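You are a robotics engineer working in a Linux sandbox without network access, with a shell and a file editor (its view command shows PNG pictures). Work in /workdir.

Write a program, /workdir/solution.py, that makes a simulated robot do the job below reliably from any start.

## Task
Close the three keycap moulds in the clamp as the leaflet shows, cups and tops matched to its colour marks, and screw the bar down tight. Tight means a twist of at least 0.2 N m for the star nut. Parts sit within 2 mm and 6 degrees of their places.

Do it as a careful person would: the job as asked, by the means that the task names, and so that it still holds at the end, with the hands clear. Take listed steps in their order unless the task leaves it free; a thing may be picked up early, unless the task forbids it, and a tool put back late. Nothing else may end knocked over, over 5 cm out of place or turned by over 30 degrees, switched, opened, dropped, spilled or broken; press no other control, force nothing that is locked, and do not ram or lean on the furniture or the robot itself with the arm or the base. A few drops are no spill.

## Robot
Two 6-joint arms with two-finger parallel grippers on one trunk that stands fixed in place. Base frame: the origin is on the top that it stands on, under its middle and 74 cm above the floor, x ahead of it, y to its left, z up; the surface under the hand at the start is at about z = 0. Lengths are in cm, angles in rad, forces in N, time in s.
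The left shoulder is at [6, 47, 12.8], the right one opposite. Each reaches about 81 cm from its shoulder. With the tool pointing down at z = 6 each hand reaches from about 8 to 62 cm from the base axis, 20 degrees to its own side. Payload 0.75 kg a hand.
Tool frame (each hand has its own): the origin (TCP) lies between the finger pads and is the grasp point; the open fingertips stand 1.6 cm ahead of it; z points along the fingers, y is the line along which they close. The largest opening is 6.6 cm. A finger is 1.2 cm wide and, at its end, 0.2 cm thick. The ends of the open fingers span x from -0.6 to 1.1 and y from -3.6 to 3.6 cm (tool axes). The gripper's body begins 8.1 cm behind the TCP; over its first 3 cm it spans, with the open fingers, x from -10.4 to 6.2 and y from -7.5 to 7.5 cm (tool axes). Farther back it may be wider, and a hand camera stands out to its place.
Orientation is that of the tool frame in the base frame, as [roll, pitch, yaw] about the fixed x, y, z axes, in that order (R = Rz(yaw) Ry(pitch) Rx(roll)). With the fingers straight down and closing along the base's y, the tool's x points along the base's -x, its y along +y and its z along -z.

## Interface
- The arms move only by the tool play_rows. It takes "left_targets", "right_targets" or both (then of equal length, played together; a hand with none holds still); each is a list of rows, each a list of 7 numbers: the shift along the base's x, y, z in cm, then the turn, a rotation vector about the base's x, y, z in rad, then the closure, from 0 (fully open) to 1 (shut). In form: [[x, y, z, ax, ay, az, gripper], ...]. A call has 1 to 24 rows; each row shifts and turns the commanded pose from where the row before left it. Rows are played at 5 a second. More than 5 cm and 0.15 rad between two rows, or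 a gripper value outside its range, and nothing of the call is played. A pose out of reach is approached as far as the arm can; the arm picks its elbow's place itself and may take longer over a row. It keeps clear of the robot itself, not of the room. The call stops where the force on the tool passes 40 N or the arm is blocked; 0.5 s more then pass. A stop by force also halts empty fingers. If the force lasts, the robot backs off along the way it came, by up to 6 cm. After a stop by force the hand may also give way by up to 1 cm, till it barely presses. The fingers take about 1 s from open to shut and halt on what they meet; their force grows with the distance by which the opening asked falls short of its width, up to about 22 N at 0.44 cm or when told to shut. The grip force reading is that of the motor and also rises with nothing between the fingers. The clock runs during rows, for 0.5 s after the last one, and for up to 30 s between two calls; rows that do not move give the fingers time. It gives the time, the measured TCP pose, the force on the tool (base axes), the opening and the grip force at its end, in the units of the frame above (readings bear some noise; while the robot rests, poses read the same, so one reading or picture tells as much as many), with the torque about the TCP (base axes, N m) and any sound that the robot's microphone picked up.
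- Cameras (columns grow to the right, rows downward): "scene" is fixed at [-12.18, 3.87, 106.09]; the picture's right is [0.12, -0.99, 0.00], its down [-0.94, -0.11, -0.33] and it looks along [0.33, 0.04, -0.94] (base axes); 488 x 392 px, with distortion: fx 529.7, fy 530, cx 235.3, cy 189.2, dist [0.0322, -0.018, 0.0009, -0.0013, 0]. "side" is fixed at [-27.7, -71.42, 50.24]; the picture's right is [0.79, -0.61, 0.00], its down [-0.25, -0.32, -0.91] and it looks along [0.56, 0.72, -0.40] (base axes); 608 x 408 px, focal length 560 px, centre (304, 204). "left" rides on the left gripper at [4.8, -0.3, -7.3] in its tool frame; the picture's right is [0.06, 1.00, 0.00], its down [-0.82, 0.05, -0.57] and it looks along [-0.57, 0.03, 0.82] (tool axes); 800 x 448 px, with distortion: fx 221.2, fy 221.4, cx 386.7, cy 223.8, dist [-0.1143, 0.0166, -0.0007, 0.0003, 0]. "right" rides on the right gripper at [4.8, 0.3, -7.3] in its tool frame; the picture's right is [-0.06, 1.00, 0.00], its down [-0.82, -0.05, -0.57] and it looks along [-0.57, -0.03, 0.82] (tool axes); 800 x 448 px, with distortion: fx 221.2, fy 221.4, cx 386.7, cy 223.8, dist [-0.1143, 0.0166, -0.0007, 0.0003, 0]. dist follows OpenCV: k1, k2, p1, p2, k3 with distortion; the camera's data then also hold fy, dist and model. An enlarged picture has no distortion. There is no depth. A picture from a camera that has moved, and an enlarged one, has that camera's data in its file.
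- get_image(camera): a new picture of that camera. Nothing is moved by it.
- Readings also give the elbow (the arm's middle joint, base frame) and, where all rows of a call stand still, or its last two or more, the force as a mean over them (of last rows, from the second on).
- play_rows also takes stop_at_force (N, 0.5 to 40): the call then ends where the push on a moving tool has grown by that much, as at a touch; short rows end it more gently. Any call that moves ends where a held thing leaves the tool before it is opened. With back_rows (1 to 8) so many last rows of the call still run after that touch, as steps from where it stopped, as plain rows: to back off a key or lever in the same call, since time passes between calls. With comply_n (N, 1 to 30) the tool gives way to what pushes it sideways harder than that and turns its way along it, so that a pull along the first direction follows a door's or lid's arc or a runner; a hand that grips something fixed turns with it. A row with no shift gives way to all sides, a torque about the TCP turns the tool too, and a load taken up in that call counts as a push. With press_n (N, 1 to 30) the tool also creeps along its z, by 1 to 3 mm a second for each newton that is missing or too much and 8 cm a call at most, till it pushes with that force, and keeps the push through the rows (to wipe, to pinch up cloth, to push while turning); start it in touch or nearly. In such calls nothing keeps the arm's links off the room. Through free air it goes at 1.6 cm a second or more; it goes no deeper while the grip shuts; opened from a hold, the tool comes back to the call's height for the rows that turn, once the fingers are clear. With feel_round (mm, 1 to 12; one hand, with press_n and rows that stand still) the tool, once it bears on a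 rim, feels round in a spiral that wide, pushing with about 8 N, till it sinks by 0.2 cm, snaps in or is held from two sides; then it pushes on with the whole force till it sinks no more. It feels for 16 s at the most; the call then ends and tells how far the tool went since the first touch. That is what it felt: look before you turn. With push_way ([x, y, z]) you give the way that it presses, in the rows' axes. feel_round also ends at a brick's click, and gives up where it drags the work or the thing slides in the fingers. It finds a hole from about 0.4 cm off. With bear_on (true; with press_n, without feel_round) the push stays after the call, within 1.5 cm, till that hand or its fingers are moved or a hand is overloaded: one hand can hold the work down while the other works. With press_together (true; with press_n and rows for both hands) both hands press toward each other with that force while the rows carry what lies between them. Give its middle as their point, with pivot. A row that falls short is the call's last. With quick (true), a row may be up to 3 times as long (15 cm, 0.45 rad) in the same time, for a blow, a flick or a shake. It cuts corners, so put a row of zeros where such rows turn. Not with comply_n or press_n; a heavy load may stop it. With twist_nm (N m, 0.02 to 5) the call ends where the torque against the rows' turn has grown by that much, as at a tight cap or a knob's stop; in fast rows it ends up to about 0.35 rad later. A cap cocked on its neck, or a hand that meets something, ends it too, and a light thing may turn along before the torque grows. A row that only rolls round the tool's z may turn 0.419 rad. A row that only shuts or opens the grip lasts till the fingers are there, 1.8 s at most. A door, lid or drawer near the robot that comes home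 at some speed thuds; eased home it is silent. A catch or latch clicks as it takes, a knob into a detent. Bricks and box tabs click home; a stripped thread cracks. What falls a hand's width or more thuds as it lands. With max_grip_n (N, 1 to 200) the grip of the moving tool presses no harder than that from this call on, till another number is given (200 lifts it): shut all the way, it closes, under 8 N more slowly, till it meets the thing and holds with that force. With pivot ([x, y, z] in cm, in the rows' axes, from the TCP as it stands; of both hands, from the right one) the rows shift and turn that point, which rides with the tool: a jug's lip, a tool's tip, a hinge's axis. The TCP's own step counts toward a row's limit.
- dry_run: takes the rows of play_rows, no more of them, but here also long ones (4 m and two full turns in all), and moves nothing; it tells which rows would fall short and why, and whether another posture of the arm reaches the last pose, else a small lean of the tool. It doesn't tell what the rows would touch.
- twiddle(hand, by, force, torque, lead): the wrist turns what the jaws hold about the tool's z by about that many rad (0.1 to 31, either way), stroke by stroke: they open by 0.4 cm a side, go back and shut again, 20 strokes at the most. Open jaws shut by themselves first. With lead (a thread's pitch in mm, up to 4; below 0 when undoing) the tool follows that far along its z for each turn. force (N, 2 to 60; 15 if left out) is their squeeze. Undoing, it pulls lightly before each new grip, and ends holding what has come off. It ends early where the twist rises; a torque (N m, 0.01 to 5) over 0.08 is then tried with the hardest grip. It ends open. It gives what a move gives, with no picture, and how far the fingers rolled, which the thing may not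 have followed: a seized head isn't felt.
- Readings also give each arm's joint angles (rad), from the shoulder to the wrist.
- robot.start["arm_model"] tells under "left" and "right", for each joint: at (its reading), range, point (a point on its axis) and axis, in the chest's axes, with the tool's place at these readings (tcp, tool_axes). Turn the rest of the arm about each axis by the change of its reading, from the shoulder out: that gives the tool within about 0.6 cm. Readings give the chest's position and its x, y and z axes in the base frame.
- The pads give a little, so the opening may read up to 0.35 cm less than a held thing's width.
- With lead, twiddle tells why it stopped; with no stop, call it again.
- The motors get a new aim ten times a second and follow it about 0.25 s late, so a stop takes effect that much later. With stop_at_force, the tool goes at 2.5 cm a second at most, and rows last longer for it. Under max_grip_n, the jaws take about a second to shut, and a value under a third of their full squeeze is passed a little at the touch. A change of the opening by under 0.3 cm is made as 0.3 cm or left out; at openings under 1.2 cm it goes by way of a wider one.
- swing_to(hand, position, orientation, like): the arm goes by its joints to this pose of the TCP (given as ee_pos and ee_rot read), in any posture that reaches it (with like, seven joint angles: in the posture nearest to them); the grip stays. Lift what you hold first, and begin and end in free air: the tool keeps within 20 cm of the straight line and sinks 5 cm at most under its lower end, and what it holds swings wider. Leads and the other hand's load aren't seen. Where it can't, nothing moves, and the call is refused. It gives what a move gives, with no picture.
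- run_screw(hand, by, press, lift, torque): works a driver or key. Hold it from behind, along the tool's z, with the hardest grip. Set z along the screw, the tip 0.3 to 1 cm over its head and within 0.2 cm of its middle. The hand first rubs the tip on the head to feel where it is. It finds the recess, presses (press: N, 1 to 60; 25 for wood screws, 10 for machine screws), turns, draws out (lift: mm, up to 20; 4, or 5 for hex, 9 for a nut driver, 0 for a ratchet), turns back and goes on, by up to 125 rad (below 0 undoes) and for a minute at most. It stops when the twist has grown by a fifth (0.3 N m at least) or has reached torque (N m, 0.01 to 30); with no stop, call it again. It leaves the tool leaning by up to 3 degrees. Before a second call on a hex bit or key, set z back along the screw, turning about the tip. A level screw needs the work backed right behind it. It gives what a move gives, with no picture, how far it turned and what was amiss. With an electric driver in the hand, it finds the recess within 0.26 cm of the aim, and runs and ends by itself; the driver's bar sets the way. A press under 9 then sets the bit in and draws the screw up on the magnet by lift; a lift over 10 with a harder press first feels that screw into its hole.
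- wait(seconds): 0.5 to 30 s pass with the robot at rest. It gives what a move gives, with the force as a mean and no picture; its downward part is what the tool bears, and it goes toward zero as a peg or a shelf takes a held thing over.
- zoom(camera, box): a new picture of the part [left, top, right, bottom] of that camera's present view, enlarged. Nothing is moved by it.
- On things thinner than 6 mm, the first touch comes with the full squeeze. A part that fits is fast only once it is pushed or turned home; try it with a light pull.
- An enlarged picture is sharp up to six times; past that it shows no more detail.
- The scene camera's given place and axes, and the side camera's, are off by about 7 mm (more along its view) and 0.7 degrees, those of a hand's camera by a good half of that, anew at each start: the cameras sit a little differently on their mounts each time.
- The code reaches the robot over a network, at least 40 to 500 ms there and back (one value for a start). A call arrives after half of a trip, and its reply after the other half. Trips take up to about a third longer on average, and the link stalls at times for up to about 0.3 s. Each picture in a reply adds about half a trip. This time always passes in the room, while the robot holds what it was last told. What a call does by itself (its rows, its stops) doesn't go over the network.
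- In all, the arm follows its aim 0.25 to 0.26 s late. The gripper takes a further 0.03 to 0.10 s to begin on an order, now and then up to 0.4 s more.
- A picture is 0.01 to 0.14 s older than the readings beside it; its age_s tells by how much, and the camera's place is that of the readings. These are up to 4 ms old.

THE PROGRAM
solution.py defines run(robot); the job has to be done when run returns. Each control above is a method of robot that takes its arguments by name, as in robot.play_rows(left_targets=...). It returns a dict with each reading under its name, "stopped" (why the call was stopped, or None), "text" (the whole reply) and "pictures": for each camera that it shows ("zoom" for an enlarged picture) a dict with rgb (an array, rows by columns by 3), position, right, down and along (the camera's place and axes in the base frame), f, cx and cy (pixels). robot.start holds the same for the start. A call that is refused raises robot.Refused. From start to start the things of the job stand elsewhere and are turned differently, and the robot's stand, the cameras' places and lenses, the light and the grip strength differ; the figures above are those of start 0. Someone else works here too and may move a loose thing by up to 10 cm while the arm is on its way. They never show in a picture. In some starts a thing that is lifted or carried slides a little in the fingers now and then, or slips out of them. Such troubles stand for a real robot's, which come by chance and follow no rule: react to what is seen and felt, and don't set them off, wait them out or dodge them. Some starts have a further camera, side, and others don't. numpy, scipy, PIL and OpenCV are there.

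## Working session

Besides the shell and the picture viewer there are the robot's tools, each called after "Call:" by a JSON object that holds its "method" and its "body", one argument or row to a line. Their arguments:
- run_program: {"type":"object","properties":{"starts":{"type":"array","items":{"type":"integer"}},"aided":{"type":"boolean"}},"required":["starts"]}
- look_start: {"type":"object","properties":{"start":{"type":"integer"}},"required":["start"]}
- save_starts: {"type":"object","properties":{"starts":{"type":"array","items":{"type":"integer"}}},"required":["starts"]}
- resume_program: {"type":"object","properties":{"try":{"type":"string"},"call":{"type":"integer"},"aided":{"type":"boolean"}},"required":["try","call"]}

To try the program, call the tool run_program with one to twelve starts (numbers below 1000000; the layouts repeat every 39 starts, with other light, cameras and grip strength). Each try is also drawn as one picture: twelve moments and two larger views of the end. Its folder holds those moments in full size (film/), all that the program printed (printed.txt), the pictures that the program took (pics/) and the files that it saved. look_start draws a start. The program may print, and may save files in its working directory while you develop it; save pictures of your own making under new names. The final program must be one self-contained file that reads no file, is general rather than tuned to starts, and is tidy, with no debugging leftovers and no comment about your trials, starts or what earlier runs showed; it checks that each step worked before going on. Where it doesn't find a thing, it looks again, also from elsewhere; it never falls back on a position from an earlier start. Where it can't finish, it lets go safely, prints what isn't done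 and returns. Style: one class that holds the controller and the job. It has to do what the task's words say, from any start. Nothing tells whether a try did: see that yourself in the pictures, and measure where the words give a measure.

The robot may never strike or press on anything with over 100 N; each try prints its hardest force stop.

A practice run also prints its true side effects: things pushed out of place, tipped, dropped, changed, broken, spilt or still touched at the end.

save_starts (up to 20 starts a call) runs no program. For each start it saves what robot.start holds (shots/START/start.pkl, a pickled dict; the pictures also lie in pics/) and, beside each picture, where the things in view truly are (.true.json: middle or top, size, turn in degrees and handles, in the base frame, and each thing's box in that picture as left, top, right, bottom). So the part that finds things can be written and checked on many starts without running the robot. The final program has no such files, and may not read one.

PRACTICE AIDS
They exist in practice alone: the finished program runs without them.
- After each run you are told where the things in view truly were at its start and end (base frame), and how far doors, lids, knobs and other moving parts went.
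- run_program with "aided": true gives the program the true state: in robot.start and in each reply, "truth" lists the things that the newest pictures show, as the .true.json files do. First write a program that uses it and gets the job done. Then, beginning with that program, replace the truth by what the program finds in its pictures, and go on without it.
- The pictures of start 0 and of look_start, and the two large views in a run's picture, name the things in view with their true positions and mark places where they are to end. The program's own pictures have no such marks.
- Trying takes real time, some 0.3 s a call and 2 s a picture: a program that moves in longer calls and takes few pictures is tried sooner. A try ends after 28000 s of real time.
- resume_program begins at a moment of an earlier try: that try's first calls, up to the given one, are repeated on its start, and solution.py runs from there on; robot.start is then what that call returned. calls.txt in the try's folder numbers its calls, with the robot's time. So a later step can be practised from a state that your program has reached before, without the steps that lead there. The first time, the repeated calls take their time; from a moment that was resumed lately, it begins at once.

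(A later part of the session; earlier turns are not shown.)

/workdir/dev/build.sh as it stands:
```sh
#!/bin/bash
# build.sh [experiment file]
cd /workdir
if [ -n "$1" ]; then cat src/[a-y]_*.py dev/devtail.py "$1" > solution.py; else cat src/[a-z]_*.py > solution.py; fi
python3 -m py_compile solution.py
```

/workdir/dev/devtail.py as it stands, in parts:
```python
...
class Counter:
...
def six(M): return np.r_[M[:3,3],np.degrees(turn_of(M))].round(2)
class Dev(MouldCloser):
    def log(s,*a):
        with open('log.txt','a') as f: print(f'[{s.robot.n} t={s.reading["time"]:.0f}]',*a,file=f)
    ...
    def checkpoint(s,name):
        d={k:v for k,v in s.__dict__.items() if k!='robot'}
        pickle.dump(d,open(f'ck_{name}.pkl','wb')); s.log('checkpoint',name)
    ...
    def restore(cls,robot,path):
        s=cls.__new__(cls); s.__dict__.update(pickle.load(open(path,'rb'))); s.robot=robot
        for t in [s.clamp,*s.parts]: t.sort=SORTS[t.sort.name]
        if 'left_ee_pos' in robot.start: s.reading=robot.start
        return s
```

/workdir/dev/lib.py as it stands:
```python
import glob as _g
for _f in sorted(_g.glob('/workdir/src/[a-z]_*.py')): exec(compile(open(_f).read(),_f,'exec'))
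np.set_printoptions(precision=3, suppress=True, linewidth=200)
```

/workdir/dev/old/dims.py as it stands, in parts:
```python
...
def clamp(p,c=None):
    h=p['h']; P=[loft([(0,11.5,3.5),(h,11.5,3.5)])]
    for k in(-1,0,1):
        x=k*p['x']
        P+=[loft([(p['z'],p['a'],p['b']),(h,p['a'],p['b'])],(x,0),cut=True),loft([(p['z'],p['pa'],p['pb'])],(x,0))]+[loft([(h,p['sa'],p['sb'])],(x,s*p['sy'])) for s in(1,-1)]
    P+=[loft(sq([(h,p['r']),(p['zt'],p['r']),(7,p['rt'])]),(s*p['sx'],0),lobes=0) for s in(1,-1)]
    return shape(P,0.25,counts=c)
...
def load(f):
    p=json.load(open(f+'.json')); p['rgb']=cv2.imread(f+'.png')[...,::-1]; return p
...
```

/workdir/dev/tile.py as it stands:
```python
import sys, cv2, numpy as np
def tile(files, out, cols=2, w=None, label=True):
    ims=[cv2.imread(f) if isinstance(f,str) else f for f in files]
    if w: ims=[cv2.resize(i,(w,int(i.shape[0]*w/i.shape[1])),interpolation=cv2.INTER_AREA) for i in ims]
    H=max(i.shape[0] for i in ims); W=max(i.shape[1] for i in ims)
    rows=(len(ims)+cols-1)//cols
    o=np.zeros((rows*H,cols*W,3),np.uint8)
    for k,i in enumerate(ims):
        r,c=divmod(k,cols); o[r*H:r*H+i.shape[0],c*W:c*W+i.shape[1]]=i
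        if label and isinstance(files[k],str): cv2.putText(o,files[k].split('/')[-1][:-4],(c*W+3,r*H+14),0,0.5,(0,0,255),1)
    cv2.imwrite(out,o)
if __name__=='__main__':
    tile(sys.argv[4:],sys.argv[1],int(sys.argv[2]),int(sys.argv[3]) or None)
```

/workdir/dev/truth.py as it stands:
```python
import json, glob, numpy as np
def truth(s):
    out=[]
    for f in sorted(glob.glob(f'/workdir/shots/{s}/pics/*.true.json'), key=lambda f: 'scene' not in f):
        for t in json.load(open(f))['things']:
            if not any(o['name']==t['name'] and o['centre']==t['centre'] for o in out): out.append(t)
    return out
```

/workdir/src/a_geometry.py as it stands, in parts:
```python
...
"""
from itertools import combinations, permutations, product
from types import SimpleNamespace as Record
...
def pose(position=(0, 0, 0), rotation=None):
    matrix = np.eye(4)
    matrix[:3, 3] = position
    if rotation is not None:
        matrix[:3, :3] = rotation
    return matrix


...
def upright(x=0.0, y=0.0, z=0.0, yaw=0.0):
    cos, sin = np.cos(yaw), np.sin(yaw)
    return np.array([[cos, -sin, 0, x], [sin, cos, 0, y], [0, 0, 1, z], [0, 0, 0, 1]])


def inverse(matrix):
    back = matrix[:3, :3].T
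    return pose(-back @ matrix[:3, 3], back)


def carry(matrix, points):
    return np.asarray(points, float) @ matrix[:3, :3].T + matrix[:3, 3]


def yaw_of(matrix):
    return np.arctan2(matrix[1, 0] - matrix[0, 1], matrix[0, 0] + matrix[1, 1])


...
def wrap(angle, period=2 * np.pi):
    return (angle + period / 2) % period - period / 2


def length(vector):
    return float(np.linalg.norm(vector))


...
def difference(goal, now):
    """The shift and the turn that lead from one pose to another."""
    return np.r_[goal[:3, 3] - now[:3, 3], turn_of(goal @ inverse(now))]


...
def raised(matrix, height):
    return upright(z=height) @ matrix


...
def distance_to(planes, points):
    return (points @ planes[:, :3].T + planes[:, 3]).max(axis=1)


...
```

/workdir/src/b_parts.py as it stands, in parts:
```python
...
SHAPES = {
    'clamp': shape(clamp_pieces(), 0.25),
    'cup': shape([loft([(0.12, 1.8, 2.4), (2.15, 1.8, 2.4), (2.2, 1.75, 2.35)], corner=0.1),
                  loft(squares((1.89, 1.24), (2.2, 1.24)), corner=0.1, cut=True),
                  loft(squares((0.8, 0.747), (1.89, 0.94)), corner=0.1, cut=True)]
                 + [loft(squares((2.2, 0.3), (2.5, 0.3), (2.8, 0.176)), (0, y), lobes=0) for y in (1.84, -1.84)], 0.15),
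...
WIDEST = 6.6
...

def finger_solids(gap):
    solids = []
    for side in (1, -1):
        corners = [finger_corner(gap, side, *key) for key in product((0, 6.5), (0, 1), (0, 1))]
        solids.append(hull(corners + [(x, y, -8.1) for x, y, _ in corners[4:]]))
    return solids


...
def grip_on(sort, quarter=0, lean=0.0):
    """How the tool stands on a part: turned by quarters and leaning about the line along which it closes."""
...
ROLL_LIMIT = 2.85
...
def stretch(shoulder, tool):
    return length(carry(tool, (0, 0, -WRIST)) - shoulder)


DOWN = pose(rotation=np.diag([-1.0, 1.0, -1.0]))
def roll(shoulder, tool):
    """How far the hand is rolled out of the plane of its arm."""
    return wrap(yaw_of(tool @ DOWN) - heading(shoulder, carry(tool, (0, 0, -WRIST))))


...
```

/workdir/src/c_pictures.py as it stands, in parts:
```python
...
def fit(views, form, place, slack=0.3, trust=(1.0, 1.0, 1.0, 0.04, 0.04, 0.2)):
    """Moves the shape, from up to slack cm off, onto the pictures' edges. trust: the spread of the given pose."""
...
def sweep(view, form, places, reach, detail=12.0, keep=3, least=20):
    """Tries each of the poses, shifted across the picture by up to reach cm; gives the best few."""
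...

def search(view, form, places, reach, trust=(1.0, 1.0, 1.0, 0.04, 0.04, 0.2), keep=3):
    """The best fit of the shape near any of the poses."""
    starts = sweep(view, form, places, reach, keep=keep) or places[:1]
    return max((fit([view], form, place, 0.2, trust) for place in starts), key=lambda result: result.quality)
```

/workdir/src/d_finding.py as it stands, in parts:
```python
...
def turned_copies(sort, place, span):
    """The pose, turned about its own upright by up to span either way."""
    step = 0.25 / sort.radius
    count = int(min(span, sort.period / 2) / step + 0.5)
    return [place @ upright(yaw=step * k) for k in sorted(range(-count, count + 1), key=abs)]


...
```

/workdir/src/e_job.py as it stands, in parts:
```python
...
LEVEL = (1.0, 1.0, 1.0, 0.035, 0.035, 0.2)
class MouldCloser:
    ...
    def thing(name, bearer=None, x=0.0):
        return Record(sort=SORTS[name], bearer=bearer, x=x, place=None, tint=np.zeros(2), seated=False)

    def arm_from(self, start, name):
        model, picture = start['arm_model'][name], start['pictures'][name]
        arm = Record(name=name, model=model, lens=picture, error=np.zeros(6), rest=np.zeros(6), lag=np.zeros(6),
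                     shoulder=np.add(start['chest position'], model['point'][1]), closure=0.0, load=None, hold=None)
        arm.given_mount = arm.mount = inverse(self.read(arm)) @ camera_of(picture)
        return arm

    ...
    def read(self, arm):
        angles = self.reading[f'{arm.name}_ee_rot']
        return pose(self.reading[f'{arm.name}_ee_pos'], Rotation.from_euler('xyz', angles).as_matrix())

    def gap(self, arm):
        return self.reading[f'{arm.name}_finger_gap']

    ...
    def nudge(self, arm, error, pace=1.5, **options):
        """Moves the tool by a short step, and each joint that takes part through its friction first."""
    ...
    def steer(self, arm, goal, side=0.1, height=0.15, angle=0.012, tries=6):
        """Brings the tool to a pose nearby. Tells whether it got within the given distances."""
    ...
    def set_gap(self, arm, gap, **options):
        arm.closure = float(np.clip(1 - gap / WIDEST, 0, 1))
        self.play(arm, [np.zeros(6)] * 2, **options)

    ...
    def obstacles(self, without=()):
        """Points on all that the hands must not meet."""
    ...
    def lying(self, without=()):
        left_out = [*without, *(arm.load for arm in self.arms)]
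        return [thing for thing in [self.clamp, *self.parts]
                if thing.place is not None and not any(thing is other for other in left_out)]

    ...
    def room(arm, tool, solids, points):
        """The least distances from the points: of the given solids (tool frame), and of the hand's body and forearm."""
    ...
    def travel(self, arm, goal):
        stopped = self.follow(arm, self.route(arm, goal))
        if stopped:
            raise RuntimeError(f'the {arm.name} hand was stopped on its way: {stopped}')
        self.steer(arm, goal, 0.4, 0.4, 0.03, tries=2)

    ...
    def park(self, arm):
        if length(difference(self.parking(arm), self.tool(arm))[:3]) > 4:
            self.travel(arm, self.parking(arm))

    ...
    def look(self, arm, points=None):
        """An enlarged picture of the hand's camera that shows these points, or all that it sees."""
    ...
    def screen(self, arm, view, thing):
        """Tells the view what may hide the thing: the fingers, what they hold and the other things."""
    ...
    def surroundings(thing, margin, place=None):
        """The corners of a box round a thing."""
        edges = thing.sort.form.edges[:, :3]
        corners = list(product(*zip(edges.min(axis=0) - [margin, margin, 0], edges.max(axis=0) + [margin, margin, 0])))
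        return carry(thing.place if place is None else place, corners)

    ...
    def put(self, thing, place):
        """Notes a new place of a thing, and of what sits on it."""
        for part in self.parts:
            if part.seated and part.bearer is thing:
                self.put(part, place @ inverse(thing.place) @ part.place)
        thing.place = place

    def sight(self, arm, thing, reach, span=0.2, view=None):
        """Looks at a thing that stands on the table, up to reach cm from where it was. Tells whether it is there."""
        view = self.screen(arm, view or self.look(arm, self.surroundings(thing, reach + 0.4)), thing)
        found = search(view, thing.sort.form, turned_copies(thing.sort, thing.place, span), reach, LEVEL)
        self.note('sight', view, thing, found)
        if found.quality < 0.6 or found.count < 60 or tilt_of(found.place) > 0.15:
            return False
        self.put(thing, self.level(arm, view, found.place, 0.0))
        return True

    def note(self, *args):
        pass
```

View /workdir/dev/t.png

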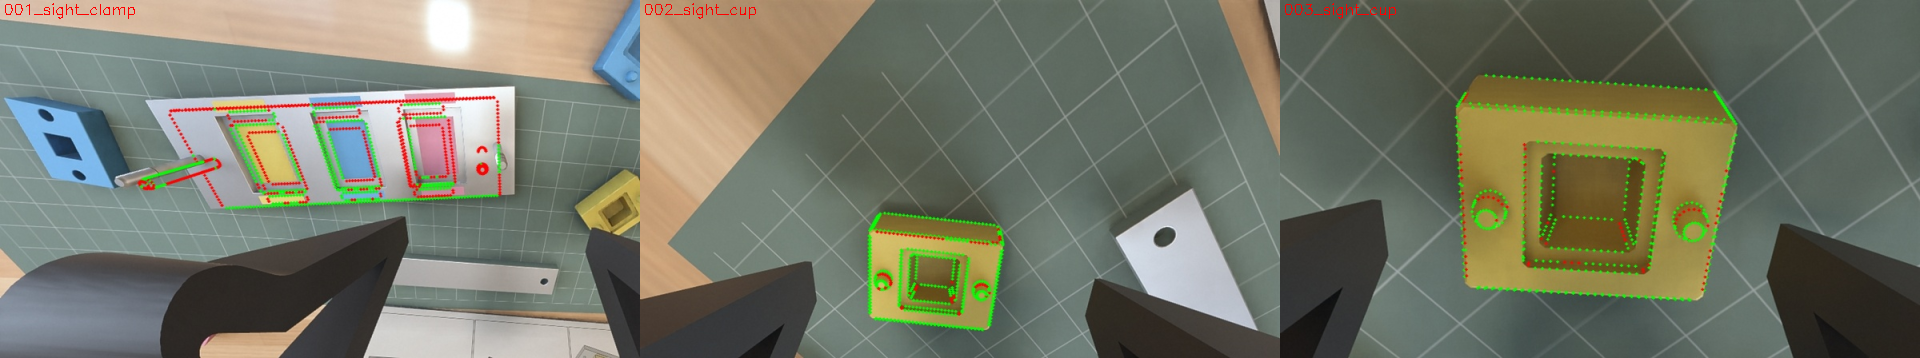

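```bash
cd /workdir; python3 - <<'E'
s=open('src/c_pictures.py').read()
a=s.index('def search')
s=s[:a]+'''def search(view, form, places, reach, trust=(1.0, 1.0, 1.0, 0.04, 0.04, 0.2), keep=3, depths=(0.0,)):
    """The best fit of the shape near any of the poses, which may be nearer or farther by these shares."""
    starts = sweep(view, form, places, reach, keep=keep)
    if len(depths) > 1:
        eye = view.camera[:3, 3]
        places = [pose(start[:3, 3] + share * (start[:3, 3] - eye), start[:3, :3]) for start in starts for share in depths]
        starts = sweep(view, form, places, min(reach, 1.5), keep=keep)
    fits = [fit([view], form, place, 0.2, trust) for place in starts or places[:1]]
    return max(fits, key=lambda each: each.quality, default=Record(place=np.eye(4), quality=0.0, count=0, spread=np.ones(6)))


'''
open('src/c_pictures.py','w').write(s)
s=open('src/e_job.py').read()
s=s.replace('''        found = search(view, thing.sort.form, turned_copies(thing.sort, thing.place, span), reach, LEVEL)
''','''        depths = np.arange(-0.12, 0.125, 0.3 / max(thing.sort.radius, 7)) if reach > 1 else (0.0,)
        found = search(view, thing.sort.form, turned_copies(thing.sort, thing.place, span), reach, LEVEL, depths=depths)
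''')
s=s.replace('''    def note(self, *args):
        pass
''','''    def note(self, *args):
        pass

    # ------------------------------------------------------------ choosing a hand and a grip

    def strain(self, arm, tool, opening, points, hover=6.0):
        """What speaks against this pose of a hand and the way down to it; infinite where it cannot be taken."""
        far = max(stretch(arm.shoulder, raised(tool, height)) for height in (0, hover))
        if far > 59.3 or abs(roll(arm.shoulder, tool)) > ROLL_LIMIT:
            return np.inf
        fingers, body = self.room(arm, tool, finger_solids(opening), points)
        body = min(body, self.room(arm, raised(tool, hover), finger_solids(opening), points)[1])
        if fingers < 0.1 or body < 0.5:
            return np.inf
        return (max(far - 55, 0) ** 2 * 0.3 + 3 * max(1.0 - fingers, 0) ** 2 + max(3 - body, 0) ** 2
                + 0.1 * abs(roll(arm.shoulder, tool)))

    def grips(self, arm, part, place, points, any_way=False):
        """The ways in which an arm can take a part that lies at a place, the best first."""
        sort, options = part.sort, []
        turns = np.arange(0, 2 * np.pi - 0.01, sort.period)
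        quarters = range(len(sort.widths)) if any_way else [0]
        for angle, quarter, lean in product(turns, quarters, (0, 0.2, -0.2, 0.35, -0.35, 0.5) if any_way else [0]):
            grip = grip_on(sort, quarter, lean)
            grip.tool = upright(yaw=angle) @ grip.tool
            grip.cost = self.strain(arm, place @ grip.tool, grip.opening, points) + 5 * abs(lean)
            options.append(grip)
        return sorted((grip for grip in options if grip.cost < np.inf), key=lambda grip: grip.cost)

    def seat_of(self, part):
        return part.bearer.place @ upright(x=part.x, z=part.sort.seat)

    def seating(self, arm, part):
        """The cost and the pose of the better way for an arm to hold a part at its seat."""
        points = self.obstacles([self.clamp, *(other for other in self.parts if other.seated or other is part)])
        tools = [self.seat_of(part) @ upright(yaw=angle) @ grip_on(part.sort).tool for angle in (0, np.pi)]
        return min(((self.strain(arm, tool, WIDEST, points, part.sort.entry + 2), tool) for tool in tools),
                   key=lambda option: option[0])

    def direct_plan(self, part, place):
        points, best = self.obstacles([part]), Record(cost=np.inf)
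        for arm in self.arms:
            cost, tool = self.seating(arm, part)
            for grip in self.grips(arm, part, place, points)[:1] if cost < best.cost else []:
                if cost + grip.cost < best.cost:
                    best = Record(cost=cost + grip.cost, arm=arm, grip=grip, tool=tool, spot=None)
        return best

    def relay_plan(self, part):
        """A way to lay the part where it can be taken to its seat."""
        points, best = self.obstacles([part]), Record(cost=np.inf)
        seats = [self.seating(arm, part)[0] for arm in self.arms]
        taker = self.arms[int(np.argmin(seats))]
        takes = [(arm, self.grips(arm, part, part.place, points, any_way=True)[:6]) for arm in self.arms]
        low, solid = points[points[:, 2] < 8] * [1, 1, 0] + [0, 0, 0.3], part.sort.form.solids[0]
        spots = []
        for x, y, yaw in product(range(10, 42, 2), range(-30, 31, 2), np.arange(0, np.pi, np.pi / 6)):
            far = stretch(taker.shoulder, upright(x, y, 6) @ DOWN)
            if far < 57.5 and (yaw < part.sort.period - 0.01):
                spot = upright(x, y, 0, yaw)
                free = distance_to(solid, carry(inverse(spot), low[abs(low[:, :2] - (x, y)).max(axis=1) < 17])).min(initial=9)
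                if free > 1.2:
                    spots.append((max(3.5 - free, 0) ** 2 + 0.3 * max(far - 55, 0) ** 2
                                  + 0.03 * length(spot[:2, 3] - part.place[:2, 3]), spot))
        for cost, spot in sorted(spots, key=lambda option: option[0]):
            if cost + min((grips[0].cost for _, grips in takes if grips), default=np.inf) >= best.cost - 0.5:
                break
            for (arm, grips), angle in product(takes, np.arange(0, 2 * np.pi - 0.01, part.sort.period)):
                for grip in grips:
                    tool = spot @ upright(yaw=angle) @ grip.tool
                    if cost + grip.cost < best.cost and stretch(arm.shoulder, tool) < 59:
                        total = cost + grip.cost + self.strain(arm, tool, grip.opening, points, 3)
                        if total < best.cost:
                            total += min((each.cost for each in self.grips(taker, part, spot, points)), default=np.inf)
                        if total < best.cost:
                            best = Record(cost=total, arm=arm, grip=grip, tool=tool, spot=spot)
        best.cost += min(seats)
        return best

    def plan(self, part):
        direct = self.direct_plan(part, part.place)
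        if direct.cost < 6:
            return direct
        relay = self.relay_plan(part)
        return relay if relay.cost + 3 < direct.cost else direct

    # ------------------------------------------------------------ taking and seating

    def holds(self, arm):
        return abs(self.gap(arm) - arm.width) < 0.5

    def pick(self, arm, part, grip):
        """Takes the part. Tells whether the hand has it."""
        self.park(self.arms[arm is self.arms[0]])
        self.travel(arm, raised(part.place @ grip.tool, 6))
        self.set_gap(arm, WIDEST)
        if not self.sight(arm, part, 2.5):
            part.place = None
            return False
        self.set_gap(arm, grip.opening)
        self.steer(arm, raised(part.place @ grip.tool, part.sort.height - part.sort.tips + 0.9), 0.2, 0.3, 0.02)
        if not self.sight(arm, part, 0.7, 0.0):
            part.place = None
            return False
        goal = part.place @ grip.tool
        self.steer(arm, raised(goal, 0.4), 0.12, 0.3, 0.02, tries=3)
        self.steer(arm, goal, 0.1, 0.1, 0.02, tries=4)
        self.note('at grip', difference(goal, self.tool(arm)))
        self.set_gap(arm, 0)
        arm.load, arm.width, arm.hold = part, grip.width, inverse(self.tool(arm)) @ part.place
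        self.note('gap', self.gap(arm), self.reading[f'{arm.name}_finger_force'])
        self.nudge(arm, np.r_[0, 0, 3, 0, 0, 0])
        return self.holds(arm) and self.check_hold(arm, self.look(arm, self.surroundings(part, 0.8, self.tool(arm) @ arm.hold)))

    def check_hold(self, arm, view):
        """Measures how the part sits between the fingers."""
        part, tool = arm.load, self.tool(arm, view.read)
        found = search(self.screen(arm, view, part), part.sort.form, [tool @ arm.hold], 0.5, (0.5, 0.5, 0.5, 0.1, 0.1, 0.1))
        self.note('hold', view, part, found, np.round(difference(inverse(tool) @ found.place, arm.hold) * [10, 10, 10, 57, 57, 57], 1))
        if found.quality < 0.55:
            return False
        arm.hold = inverse(tool) @ found.place
        return True

    def aim(self, arm, part, reach):
        """Looks at the held part and its seat. Gives the pose of the tool that seats it."""
        seat = self.seat_of(part)
        points = np.vstack([carry(seat, list(product((-4, 4), (-4, 4), [-seat[2, 3]]))),
                            self.surroundings(part, 0.4, self.tool(arm) @ arm.hold)])
        view = self.look(arm, points)
        self.check_hold(arm, view)
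        self.sight(arm, self.clamp, reach, 0.04 if reach > 1 else 0.0, view)
        if part.bearer is not self.clamp:
            found = fit([self.screen(arm, view, part.bearer)], SHAPES['cup'], part.bearer.place, 0.15,
                        (0.1, 0.1, 0.02, 0.003, 0.003, 0.03))
            self.note('bearer', view, part.bearer, found, (inverse(self.seat_of(part.bearer)) @ found.place)[:3, 3])
            self.put(part.bearer, found.place)
        seat, held = self.seat_of(part), self.tool(arm) @ arm.hold
        yaw = yaw_of(held) - yaw_of(seat)
        return seat @ upright(yaw=yaw - wrap(yaw, part.sort.period) * (part.sort.name != 'nut')) @ inverse(arm.hold)
''')
s=s.replace("closure=0.0, load=None, hold=None)","closure=0.0, load=None, hold=None, width=0.0)")
open('src/e_job.py','w').write(s)
s=open('src/b_parts.py').read()
s=s.replace("def finger_solids(gap):","@lru_cache(maxsize=64)\ndef finger_solids(gap):")
open('src/b_parts.py','w').write(s)
s=open('src/a_geometry.py').read()
s=s.replace("from itertools","from functools import lru_cache\nfrom itertools")
open('src/a_geometry.py','w').write(s)
E
cat > dev/t_plan.py <<'E'
from lib import *
from truth import truth
import pickle,time,sys,types
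NM={'clamp':'mould clamp','cup':'mould cup','core':'stem core','top':'mould top','bar':'pressure bar','nut':'star nut'}
def world(s,rng):
    st=pickle.load(open(f'/workdir/shots/{s}/start.pkl','rb')); c=MouldCloser(types.SimpleNamespace(start=st)); T=truth(s)
    for k in NM:
        tt=[t for t in T if t['name']==NM[k]]; rng.shuffle(tt)
        for th,t in zip([x for x in [c.clamp,*c.parts] if x.sort.name==k],tt): th.place=upright(*t['centre'][:2],0,np.radians(t['yaw']))
    for t in T:
        if t['name']=='mould leaflet': c.leaflet=upright(*t['centre'][:2],0,np.radians(t['yaw']))@upright(y=-9.65)
    return c
if __name__=='__main__':
  for s in map(int,sys.argv[1:]):
    c=world(s,np.random.default_rng(s)); out=[]; t=time.time()
    for p in c.parts:
        txt=p.sort.name[:3]
        for k in range(3):
            pl=c.plan(p)
            if pl.cost==np.inf: txt+=f':FAIL{p.place[:2,3]}'; break
            txt+=f":{pl.arm.name[0]}{pl.cost:.0f}"+(f"/{pl.grip.lean}" if pl.grip.lean else '')
            if pl.spot is None: break
            p.place=pl.spot; txt+=f"({pl.spot[0,3]:.0f},{pl.spot[1,3]:.0f})"
        p.place=c.seat_of(p); p.seated=True
        if txt.count(':')>1 or pl.cost>3: out.append(txt)
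    print(s,f'{time.time()-t:.0f}s',' '.join(out),flush=True)
E
cd dev; timeout 550 python3 t_plan.py $(seq 0 19) > /tmp/a 2>&1 & timeout 550 python3 t_plan.py $(seq 20 38) > /tmp/b 2>&1; wait; cat /tmp/a /tmp/b
```

```text
0 4s cor:r3 cor:r6/0.5(14,0):r0 top:r3
1 6s cor:l3/0.35(10,10):l0 top:r1(14,2):l0 nut:r3/0.35(14,-2):l0
2 2s top:r4/-0.35(14,-4):r0 top:l3
3 4s cup:l1(14,6):r0 cor:r5 cor:l1(12,6):r0 bar:r4 nut:r1(12,-6):l0 nut:l1(18,4):r0
4 3s cup:l3 cor:l4 top:r3 nut:r1(14,-6):l0 nut:l1(14,6):r0
5 2s cup:l3 nut:r1(16,-4):l0 nut:l2/0.2(14,6):r0
6 2s top:l3/-0.2(14,-2):l0 top:r1(14,-6):l0
7 2s cup:l4/0.5(12,6):r0
8 5s cor:l5/0.35(14,4):r0 top:r4 nut:r1(14,-6):l0 nut:l1(14,4):r0
9 2s cor:r6/-0.35(16,12):l0 top:r3 nut:r1(12,-6):l0
10 5s cor:l1(16,4):r0 top:r4 nut:r1(16,-4):l0 nut:l1(14,4):r0
11 4s cor:r2(28,-2):l0 top:r3(12,8):l0 nut:r1(12,-6):l0
12 3s cup:r4/0.2(10,-10):r0 cup:l1(12,6):r0 cor:r3/0.5(10,-30):r0 nut:l1(28,2):r0
13 2s cup:l5 cor:r5/0.35(12,-4):l0 bar:l3
14 2s cor:r0(18,-4):l0 top:r1(16,-4):l0 top:r1(14,-6):l0
15 5s cup:l3(12,6):r0 cor:r4 cor:r3/0.35(14,-4):l0 cor:r4/0.5(40,-16):r0 nut:r5 nut:l2(32,0):r0
16 2s top:r1(18,-4):l0 top:r1(18,-4):l0 nut:r5
17 1s cor:FAIL[49.  -3.5] cor:l3
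18 1s cor:l3/0.5(18,30):l0 top:l3 nut:l5
19 4s cor:r1(16,-2):l0 top:r1(14,-6):l0 top:l6/0.2(12,6):r0 nut:r1(14,-6):l0
20 1s cup:l1(14,0):r0 cup:r5
21 2s top:r1(12,-6):l0 bar:l5 nut:r1(18,-4):l0 nut:l1(14,6):r0
22 4s cor:FAIL[ 7.6 -0.4] cor:FAIL[43.6  0.9] top:r1(16,-4):l0 nut:r1(16,-4):l0 nut:l5
23 2s cor:l5/0.35(10,10):l0 cor:r5 top:l6 top:r6 top:r4/0.5(40,-12):r0 bar:l5
24 1s cup:r3/0.35(16,-8):r0
25 4s cup:l3 cor:r1(18,6):l0 top:r1(16,4):l0 top:FAIL[42.8 -4.8] nut:l1(14,6):r0
26 4s cup:r5/0.5(34,2):l0 cup:l5 cor:l3/0.35(12,6):l0 top:r1(12,-6):l0 nut:r1(18,-4):l0
27 2s cup:l4 cor:r4/0.35(12,-8):r0
28 3s cor:r1(22,-4):l0 top:r1(20,-4):l0 top:r1(22,-4):l0 top:r5
29 1s cup:l1(16,4):r0 nut:l4
30 5s cup:l3/0.35(10,10):l0 cup:l2(14,6):r0 top:r3/-0.35(16,-4):l0 top:r3/0.35(40,-10):r0 bar:l6 nut:r1(16,-4):l0 nut:l1(14,6):r0
31 3s cup:l3/-0.2(10,-10):r0 top:r3/0.35(16,-4):l0 top:l2/0.2(12,6):r0
32 2s cor:l5 cor:l2/-0.35(10,10):l0 top:r1(16,-6):l1
33 3s cup:l1(12,6):r0 cup:l1(12,6):r0 cup:l2(22,-2):r0 cor:r4 top:r6/0.5(40,-14):r0
34 4s cup:r4/0.5(14,-4):l0 cor:r1(18,-4):l0 top:r1(12,-6):l0 top:r1(18,-4):l0 nut:r1(18,-4):l0
35 3s cup:l5 cor:l1(14,6):r0 nut:l1(20,4):r0
36 5s cup:l2/0.2(34,-4):r0 cup:l3/-0.2(34,-2):r0 cup:l3/-0.2(34,-2):r0 cor:l1(18,0):r0 bar:l1(26,2):r0 nut:l1(14,6):r0
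37 2s cor:r3/0.35(16,-30):r0 top:l2/0.2(12,4):r0
38 2s cup:l4 cup:l4 cor:l5 nut:r1(14,-6):l0 nut:l4/0.2(16,4):r0
```

```bash
cd /workdir; cat >> dev/devtail.py <<'E'
    def force(s,arm): return np.r_[s.reading[f'{arm.name}_wrist_force'],s.reading[f'{arm.name}_ft_torque']]
    def err(s,arm,goal): return (difference(goal,s.tool(arm))*[10,10,10,57.3,57.3,57.3]).round(1)
    def anchor(s):
        arm=s.arms[int(s.clamp.place[1,3]<0)]; old=s.clamp.place
        s.travel(arm,upright(*old[:2,3]+[-1,np.sign(arm.shoulder[1])*3],18)@DOWN)
        s.log('anchor',s.sight(arm,s.clamp,3.5,0.06),arm.error)
        s.scene_shift=s.clamp.place[:3,3]-old[:3,3]
        for p in s.lying([s.clamp]): p.place=pose(s.scene_shift)@p.place
        s.leaflet=pose(s.scene_shift)@s.leaflet
    def verify(s,arm,part):
        seat=s.seat_of(part)
        view=s.look(arm,carry(seat,list(product((-4,4),(-4,4),[-seat[2,3],2]))))
        s.sight(arm,s.clamp,0.5,0,view)
        f=search(s.screen(arm,view,part),part.sort.form,[part.place],0.5,(.5,.5,.5,.1,.1,.1))
        rel=inverse(s.seat_of(part))@f.place; rel=rel@upright(yaw=wrap(yaw_of(rel),part.sort.period)-yaw_of(rel))
        s.note('verify',view,part,f,'REL',six(rel)); s.put(part,f.place)
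E
cat > dev/x2.py <<'E'
def run(robot):
    s=Dev.restore(Counter(robot),'/workdir/runs/013_start0/ck_survey.pkl'); s.robot.n=15
    for a in s.arms: a.width=0
    s.anchor()
    for part in s.cups:
        pl=s.plan(part); arm=pl.arm; s.log('PLAN',part.sort.name,arm.name,pl.cost,pl.spot)
        if not s.pick(arm,part,pl.grip): s.log('pick failed'); return
        s.travel(arm,raised(pl.tool,part.sort.entry+2.5))
        goal=s.aim(arm,part,2)
        s.log('steer',s.steer(arm,raised(goal,part.sort.entry+0.6),0.15,0.2),s.err(arm,goal))
        goal=s.aim(arm,part,0.5)
        s.log('steer',s.steer(arm,raised(goal,part.sort.entry+0.25),0.06,0.12,tries=10),s.err(arm,goal),s.force(arm))
        s.checkpoint(f'cup{part.x}')
        e=difference(goal,s.tool(arm))
        s.log('down',s.nudge(arm,np.r_[0,0,e[2],0,0,0],pace=0.3),s.err(arm,goal),s.force(arm))
        for k in range(2): s.log('down',s.nudge(arm,np.r_[0,0,-0.25,0,0,0]),s.err(arm,goal),s.force(arm))
        part.place=s.tool(arm)@arm.hold; arm.load=None; part.seated=True
        s.set_gap(arm,6.0); s.log('opened',s.err(arm,goal),s.force(arm))
        s.nudge(arm,np.r_[0,0,4,0,0,0]); s.verify(arm,part)
    s.checkpoint('cups')
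E
dev/build.sh dev/x2.py
```

```text
(no output)
```

Call:
{"method": "resume_program", "body": {
  "try": "013_start0",
  "call": 15
}}

```text
start 0: the program ran to its end; ended at 50 s after 18 calls; force stops 0; side effects: cast cup yellow is still touched; picture: runs/014_start0/film.png
truly, at the start (base frame, cm): mould clamp middle [22.4, 1.2, 3.5], turned -83.0 degrees; mould cup middle [14.8, 19.9, 1.4], turned 65.0 degrees; mould cup middle [25.2, 21.3, 1.4], turned 45.0 degrees; mould cup middle [30.7, 34.8, 1.4], turned 29.0 degrees; stem core middle [8.3, -0.5, 1.2], turned 116.0 degrees; stem core middle [6.0, 11.1, 1.2], turned 48.0 degrees; stem core middle [13.4, -16.3, 1.2], turned 111.0 degrees; mould top middle [13.9, -25.1, 0.8], turned -84.0 degrees; mould top middle [39.1, -17.4, 0.8], turned -39.0 degrees; mould top middle [23.4, -16.9, 0.8], turned -98.0 degrees; pressure bar middle [32.6, 6.7, 0.5], turned -92.0 degrees; star nut middle [12.1, 8.0, 0.7], turned 99.0 degrees; star nut middle [43.6, -30.4, 0.7], turned -6.0 degrees; mould leaflet middle [47.8, 19.9, 13.3], turned -94.0 degrees; green t-shirt middle [69.6, -30.0, 0.2], its own corners (two of the hem, then the upper outer ends) [[87.9, -16.5, 0.2], [87.8, -43.4, 0.5], [60.9, -50.9, 0.3], [60.9, -9.1, 0.3]], the middle of its top edge [53.6, -30.0, 0.2], 100% lying open; volume knob middle [34.2, 45.1, 0.8], turned -90.0 degrees
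truly, at the end (base frame, cm): mould clamp middle [22.4, 1.2, 3.5], turned -83.0 degrees; mould cup middle [14.8, 19.9, 1.4], turned 65.0 degrees; mould cup middle [25.2, 21.4, 4.5], turned 44.0 degrees; mould cup middle [30.7, 34.8, 1.4], turned 29.0 degrees; stem core middle [8.3, -0.5, 1.2], turned 116.0 degrees; stem core middle [6.0, 11.1, 1.2], turned 48.0 degrees; stem core middle [13.4, -16.3, 1.2], turned 111.0 degrees; mould top middle [13.9, -25.1, 0.8], turned -84.0 degrees; mould top middle [39.1, -17.4, 0.8], turned -39.0 degrees; mould top middle [23.4, -16.9, 0.8], turned -98.0 degrees; pressure bar middle [32.6, 6.7, 0.5], turned -92.0 degrees; star nut middle [12.1, 8.0, 0.7], turned 99.0 degrees; star nut middle [43.6, -30.4, 0.7], turned -6.0 degrees; mould leaflet middle [47.8, 19.9, 13.3], turned -94.0 degrees; pad keycap middle [29.4, 45.1, 0.6], turned -88.0 degrees; pad switch middle [19.8, 45.1, 0.8], turned -94.0 degrees
```

```bash
cd /workdir/runs/014_start0; cat log.txt; cat printed.txt; head -30 calls.txt | cut -c1-150 | tail -16 | tr '\n' ';'
```

```text
[18 t=24] #1 sight clamp [22.1  -0.07  0.19 -2.21  0.89 94.81] q=0.86 n=1175 [0.08 0.11 0.31 0.24 0.16 0.05]
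[18 t=24] anchor True [ 0.     0.    -0.057 -0.001  0.037  0.   ]
[18 t=24] PLAN cup left 1.1177920415347347 None
[22 t=33] #2 sight cup [24.93 20.71 -0.03 -0.08  0.2  42.92] q=0.82 n=553 [0.16 0.18 0.32 0.47 0.45 0.21]
[25 t=38] #3 sight cup [24.97 20.79 -0.06 -0.11 -0.   42.99] q=0.78 n=590 [0.09 0.12 0.15 0.3  0.27 0.15]
[31 t=47] at grip [-0.01   0.054  0.065 -0.01   0.001  0.003]
[32 t=49] gap 3.32 19.9
[33 t=50] pick failed
15 18.0 s zoom;16 22.7 s play_rows;17 24.1 s play_rows;18 24.4 s zoom;19 30.3 s play_rows;20 31.8 s play_rows;21 33.2 s play_rows;22 33.6 s zoom;23 36.1 s play_rows;24 37.8 s play_rows;25 38.2 s zoom;26 40.0 s play_rows;27 41.4 s play_rows;28 42.7 s play_rows;29 44.1 s play_rows;30 45.4 s play_rows;
```

```bash
cd /workdir/runs/014_start0; ls film pics; python3 ../../dev/tile.py /workdir/dev/t.png 3 640 ov/003* $(ls film/* | tail -2)
```

```text
film:
00_0s.png
01_6s.png
02_12s.png
03_12s.png
04_18s.png
05_24s.png
06_30s.png
07_36s.png
08_41s.png
09_41s.png
10_47s.png
11_50s.png

pics:
018_zoom.json
018_zoom.png
023_zoom.json
023_zoom.png
028_zoom.json
028_zoom.png
032_zoom.json
032_zoom.png
```

View /workdir/dev/t.png

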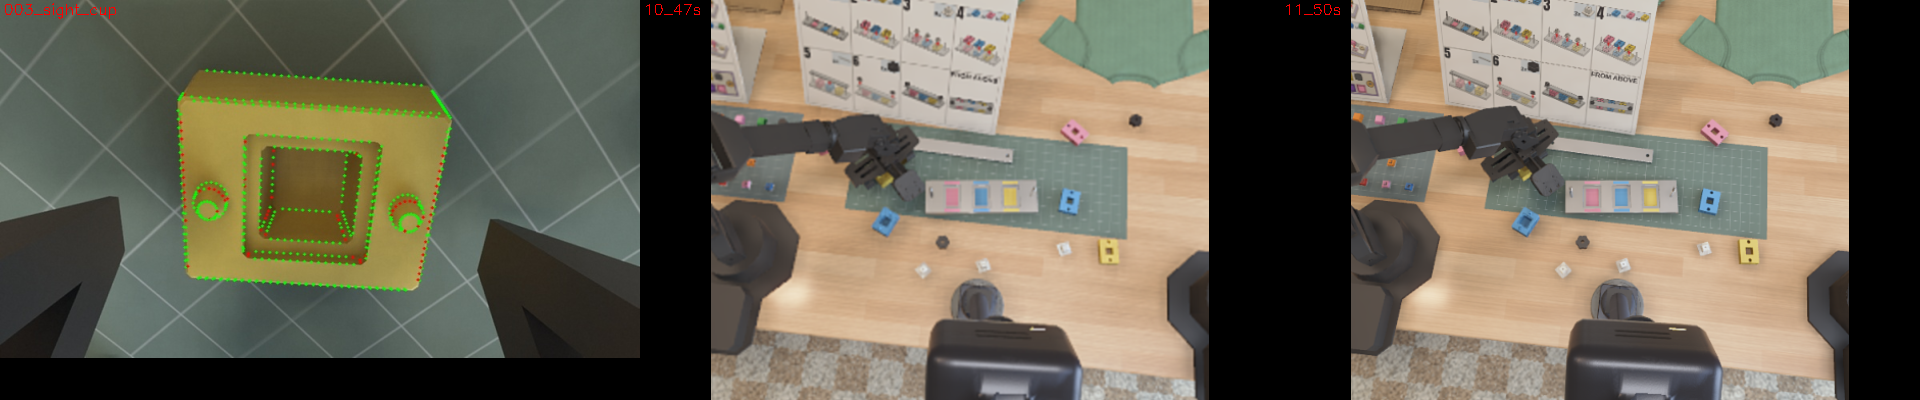

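```bash
cd /workdir; cat > dev/x3.py <<'E'
def run(robot):
    def pic(n):
        p=robot.zoom(camera='left',box=[230,110,570,300])['pictures']['zoom']; cv2.imwrite(n,p['rgb'][...,::-1])
    pic('a.png')
    r=robot.wait(seconds=1); print(r['text'][:600])
    r=robot.play_rows(left_targets=[[0,0,0,0,0,0,1]]*3,max_grip_n=8); print(r['left_finger_gap'],r['left_finger_force']); pic('b.png')
    r=robot.play_rows(left_targets=[[0,0,0,0,0,0,1]]*3,max_grip_n=200); print(r['left_finger_gap'],r['left_finger_force'])
    r=robot.play_rows(left_targets=[[0,0,0,0,0,0,1-4.2/6.6]]*3); print(r['left_finger_gap'],r['left_finger_force']); pic('c.png')
E
dev/build.sh dev/x3.py; tail -4 runs/014_start0/calls.txt
```

```text
30 45.4 s play_rows
31 46.6 s play_rows
32 48.6 s play_rows
33 50.3 s play_rows
```

Call:
{"method": "resume_program", "body": {
  "try": "014_start0",
  "call": 33
}}

```text
start 0: the program ran to its end; ended at 59 s after 7 calls; force stops 0; side effects: none; picture: runs/015_start0/film.png
truly, at the start (base frame, cm): mould clamp middle [22.4, 1.2, 3.5], turned -83.0 degrees; mould cup middle [14.8, 19.9, 1.4], turned 65.0 degrees; mould cup middle [25.2, 21.3, 1.4], turned 45.0 degrees; mould cup middle [30.7, 34.8, 1.4], turned 29.0 degrees; stem core middle [8.3, -0.5, 1.2], turned 116.0 degrees; stem core middle [6.0, 11.1, 1.2], turned 48.0 degrees; stem core middle [13.4, -16.3, 1.2], turned 111.0 degrees; mould top middle [13.9, -25.1, 0.8], turned -84.0 degrees; mould top middle [39.1, -17.4, 0.8], turned -39.0 degrees; mould top middle [23.4, -16.9, 0.8], turned -98.0 degrees; pressure bar middle [32.6, 6.7, 0.5], turned -92.0 degrees; star nut middle [12.1, 8.0, 0.7], turned 99.0 degrees; star nut middle [43.6, -30.4, 0.7], turned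 -6.0 degrees; mould leaflet middle [47.8, 19.9, 13.3], turned -94.0 degrees; green t-shirt middle [69.6, -30.0, 0.2], its own corners (two of the hem, then the upper outer ends) [[87.9, -16.5, 0.2], [87.8, -43.4, 0.5], [60.9, -50.9, 0.3], [60.9, -9.1, 0.3]], the middle of its top edge [53.6, -30.0, 0.2], 100% lying open; volume knob middle [34.2, 45.1, 0.8], turned -90.0 degrees
truly, at the end (base frame, cm): mould clamp middle [22.4, 1.2, 3.5], turned -83.0 degrees; mould cup middle [14.8, 19.9, 1.4], turned 65.0 degrees; mould cup middle [25.3, 21.2, 1.4], turned 46.0 degrees; mould cup middle [30.7, 34.8, 1.4], turned 29.0 degrees; stem core middle [8.3, -0.5, 1.2], turned 116.0 degrees; stem core middle [6.0, 11.1, 1.2], turned 48.0 degrees; stem core middle [13.4, -16.3, 1.2], turned 111.0 degrees; mould top middle [13.9, -25.1, 0.8], turned -84.0 degrees; mould top middle [39.1, -17.4, 0.8], turned -39.0 degrees; mould top middle [23.4, -16.9, 0.8], turned -98.0 degrees; pressure bar middle [32.6, 6.7, 0.5], turned -92.0 degrees; star nut middle [12.1, 8.0, 0.7], turned 99.0 degrees; star nut middle [43.6, -30.4, 0.7], turned -6.0 degrees; mould leaflet middle [47.8, 19.9, 13.3], turned -94.0 degrees; pad keycap middle [29.4, 45.1, 0.6], turned -88.0 degrees; pad switch middle [19.8, 45.1, 0.8], turned -94.0 degrees
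time: 52.8
left_ee_pos: [24.7, 20.56, 5.58]
left_ee_rot: [3.114, 0.0, 0.745]
left_wrist_force: [-0.2, -0.4, -4.5]
left_mean force: [0.01, 0.2, -3.99]
left_ft_torque: [-0.07, 0.01, -0.02]
left_finger_gap: 3.32
left_finger_force: 19.6
left_joint angles: [0.958, 0.038, 0.0, 2.135, -0.005, 0.941, -1.436]
left_elbow: [10.09, 41.2, 42.59]
right_ee_pos: [21.77, -55.68, 25.15]
right_ee_rot: [3.119, 0.0, 3.138]
right_wrist_force: [-1.9, 2.9, -2.7]
right_mean force: [-1.7, 2.21, -3.18]
right_ft_torque: [-0.01, 0.08, -0.08]
right_finger_gap: 6.59
right_finger_force: 0.0
right_joint angles: [-0.524, -0.58
3.56 10.0
3.32 19.6
4.19 0.0
```

```bash
cd /workdir/runs/015_start0; python3 ../../dev/tile.py /workdir/dev/t.png 3 640 a.png b.png c.png
```

```text
(no output)
```

View /workdir/dev/t.png

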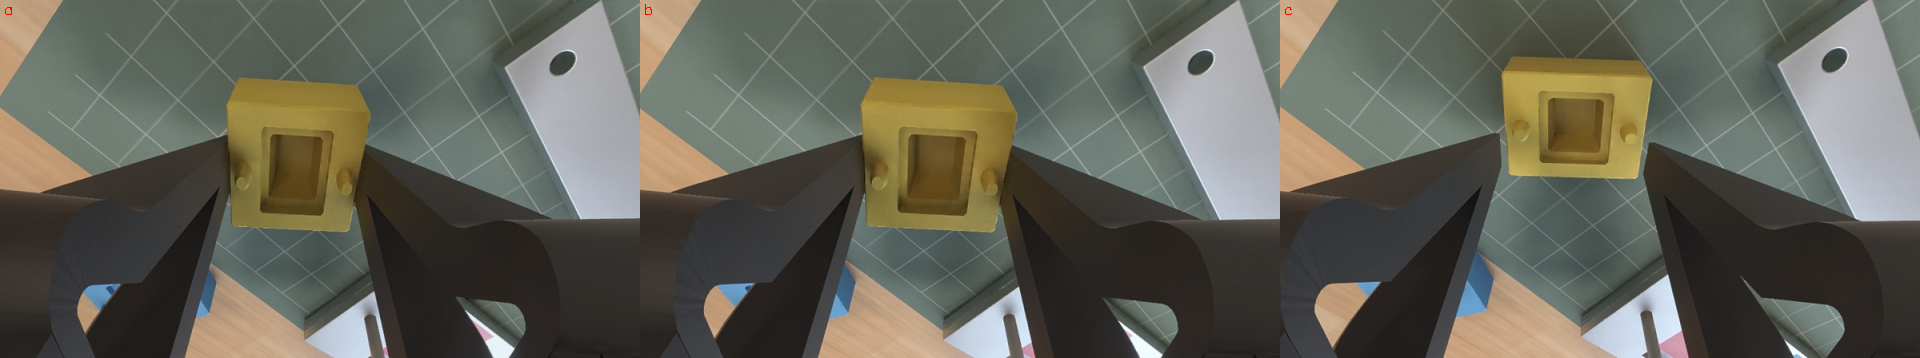

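```bash
cd /workdir; cat > dev/x3.py <<'E'
def run(robot):
    def pic(n):
        p=robot.zoom(camera='left',box=[270,130,530,275])['pictures']['zoom']; cv2.imwrite(n,p['rgb'][...,::-1])
    def g(x,**k):
        r=robot.play_rows(left_targets=[[0,0,0,0,0,0,1-x/6.6]]*3,**k); print(x,k,r['left_finger_gap'],r['left_finger_force'],end='; ')
    for x in (5.2,4.8,4.5,4.2,3.9,3.6,3.3):
        g(x)
        if x in(4.8,4.5,4.2,3.9): pic(f'g{x}.png')
    for x in(4.65,4.55,4.35): g(6); g(x)
    for f in (1,2,3,5): g(6); g(0,max_grip_n=f)
    g(6,max_grip_n=200); g(4.5)
    r=robot.play_rows(left_targets=[[0,0,1,0,0,0,1-4.5/6.6]]*3); print(r['left_finger_gap'],r['left_finger_force']); pic('lift.png')
E
dev/build.sh dev/x3.py
```

```text
(no output)
```

Call:
{"method": "resume_program", "body": {
  "try": "014_start0",
  "call": 31
}}

```text
start 0: the program ran to its end; ended at 95 s after 29 calls; force stops 0; side effects: none; picture: runs/016_start0/film.png
truly, at the start (base frame, cm): mould clamp middle [22.4, 1.2, 3.5], turned -83.0 degrees; mould cup middle [14.8, 19.9, 1.4], turned 65.0 degrees; mould cup middle [25.2, 21.3, 1.4], turned 45.0 degrees; mould cup middle [30.7, 34.8, 1.4], turned 29.0 degrees; stem core middle [8.3, -0.5, 1.2], turned 116.0 degrees; stem core middle [6.0, 11.1, 1.2], turned 48.0 degrees; stem core middle [13.4, -16.3, 1.2], turned 111.0 degrees; mould top middle [13.9, -25.1, 0.8], turned -84.0 degrees; mould top middle [39.1, -17.4, 0.8], turned -39.0 degrees; mould top middle [23.4, -16.9, 0.8], turned -98.0 degrees; pressure bar middle [32.6, 6.7, 0.5], turned -92.0 degrees; star nut middle [12.1, 8.0, 0.7], turned 99.0 degrees; star nut middle [43.6, -30.4, 0.7], turned -6.0 degrees; mould leaflet middle [47.8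, 19.9, 13.3], turned -94.0 degrees; green t-shirt middle [69.6, -30.0, 0.2], its own corners (two of the hem, then the upper outer ends) [[87.9, -16.5, 0.2], [87.8, -43.4, 0.5], [60.9, -50.9, 0.3], [60.9, -9.1, 0.3]], the middle of its top edge [53.6, -30.0, 0.2], 100% lying open; volume knob middle [34.2, 45.1, 0.8], turned -90.0 degrees
truly, at the end (base frame, cm): mould clamp middle [22.4, 1.2, 3.5], turned -83.0 degrees; mould cup middle [14.8, 19.9, 1.4], turned 65.0 degrees; mould cup middle [25.1, 21.9, 1.4], turned 53.0 degrees; mould cup middle [30.7, 34.8, 1.4], turned 29.0 degrees; stem core middle [8.3, -0.5, 1.2], turned 116.0 degrees; stem core middle [6.0, 11.1, 1.2], turned 48.0 degrees; stem core middle [13.4, -16.3, 1.2], turned 111.0 degrees; mould top middle [13.9, -25.1, 0.8], turned -84.0 degrees; mould top middle [39.1, -17.4, 0.8], turned -39.0 degrees; mould top middle [23.4, -16.9, 0.8], turned -98.0 degrees; pressure bar middle [32.6, 6.7, 0.5], turned -92.0 degrees; star nut middle [12.1, 8.0, 0.7], turned 99.0 degrees; star nut middle [43.6, -30.4, 0.7], turned -6.0 degrees; mould leaflet middle [47.8, 19.9, 13.3], turned -94.0 degrees; pad keycap middle [29.4, 45.1, 0.6], turned -88.0 degrees; pad switch middle [19.8, 45.1, 0.8], turned -94.0 degrees
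5.2 {} 5.19 0.2; 4.8 {} 4.82 0.5; 4.5 {} 4.56 1.2; 4.2 {} 4.14 0.6; 3.9 {} 3.98 3.3; 3.6 {} 3.77 7.7; 3.3 {} 3.56 12.2; 6 {} 5.96 0.1; 4.65 {} 4.68 0.8; 6 {} 5.99 0.0; 4.55 {} 4.58 1.5; 6 {} 5.98 0.2; 4.35 {} 4.13 4.4; 6 {} 6.02 0.1; 0 {'max_grip_n': 1} 4.17 1.2; 6 {} 5.99 0.0; 0 {'max_grip_n': 2} 4.27 8.4; 6 {} 5.99 0.1; 0 {'max_grip_n': 3} 4.4 2.2; 6 {} 6.01 0.0; 0 {'max_grip_n': 5} 4.34 4.0; 6 {'max_grip_n': 200} 5.99 0.0; 4.5 {} 4.34 1.2; 4.54 0.0
```

```bash
cd /workdir/runs/016_start0; python3 ../../dev/tile.py /workdir/dev/t.png 5 390 g4.8.png g4.5.png g4.2.png g3.9.png lift.png
```

```text
(no output)
```

View /workdir/dev/t.png

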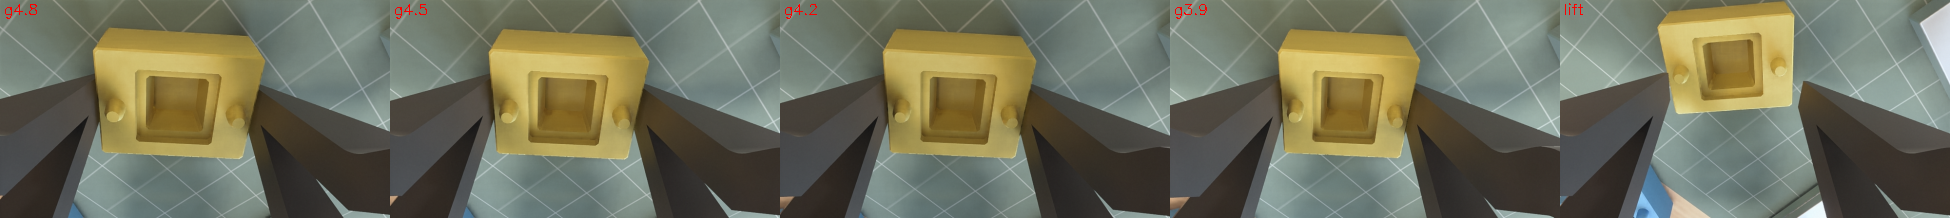

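```bash
cd /workdir; cat > dev/x2.py <<'E'
def run(robot):
    s=Dev.restore(Counter(robot),'/workdir/runs/013_start0/ck_survey.pkl'); s.robot.n=15
    for a in s.arms: a.width=0
    s.anchor()
    for part,arm in ((s.cores[0],0),(s.nuts[0],0),(s.bar,0),(s.tops[1],1)):
        arm=s.arms[arm]; g=s.grips(arm,part,part.place,s.obstacles([part]))[0]; s.log('PLAN',part.sort.name,arm.name,g.cost)
        s.holds=lambda a:True
        s.log('pick',s.pick(arm,part,g),s.gap(arm))
        if arm.load is None: continue
        s.steer(arm,raised(part.place@inverse(arm.hold),0.05),0.2,0.1,0.03)
        arm.load=None; s.set_gap(arm,g.opening); s.nudge(arm,np.r_[0,0,4,0,0,0])
E
dev/build.sh dev/x2.py
```

```text
(no output)
```

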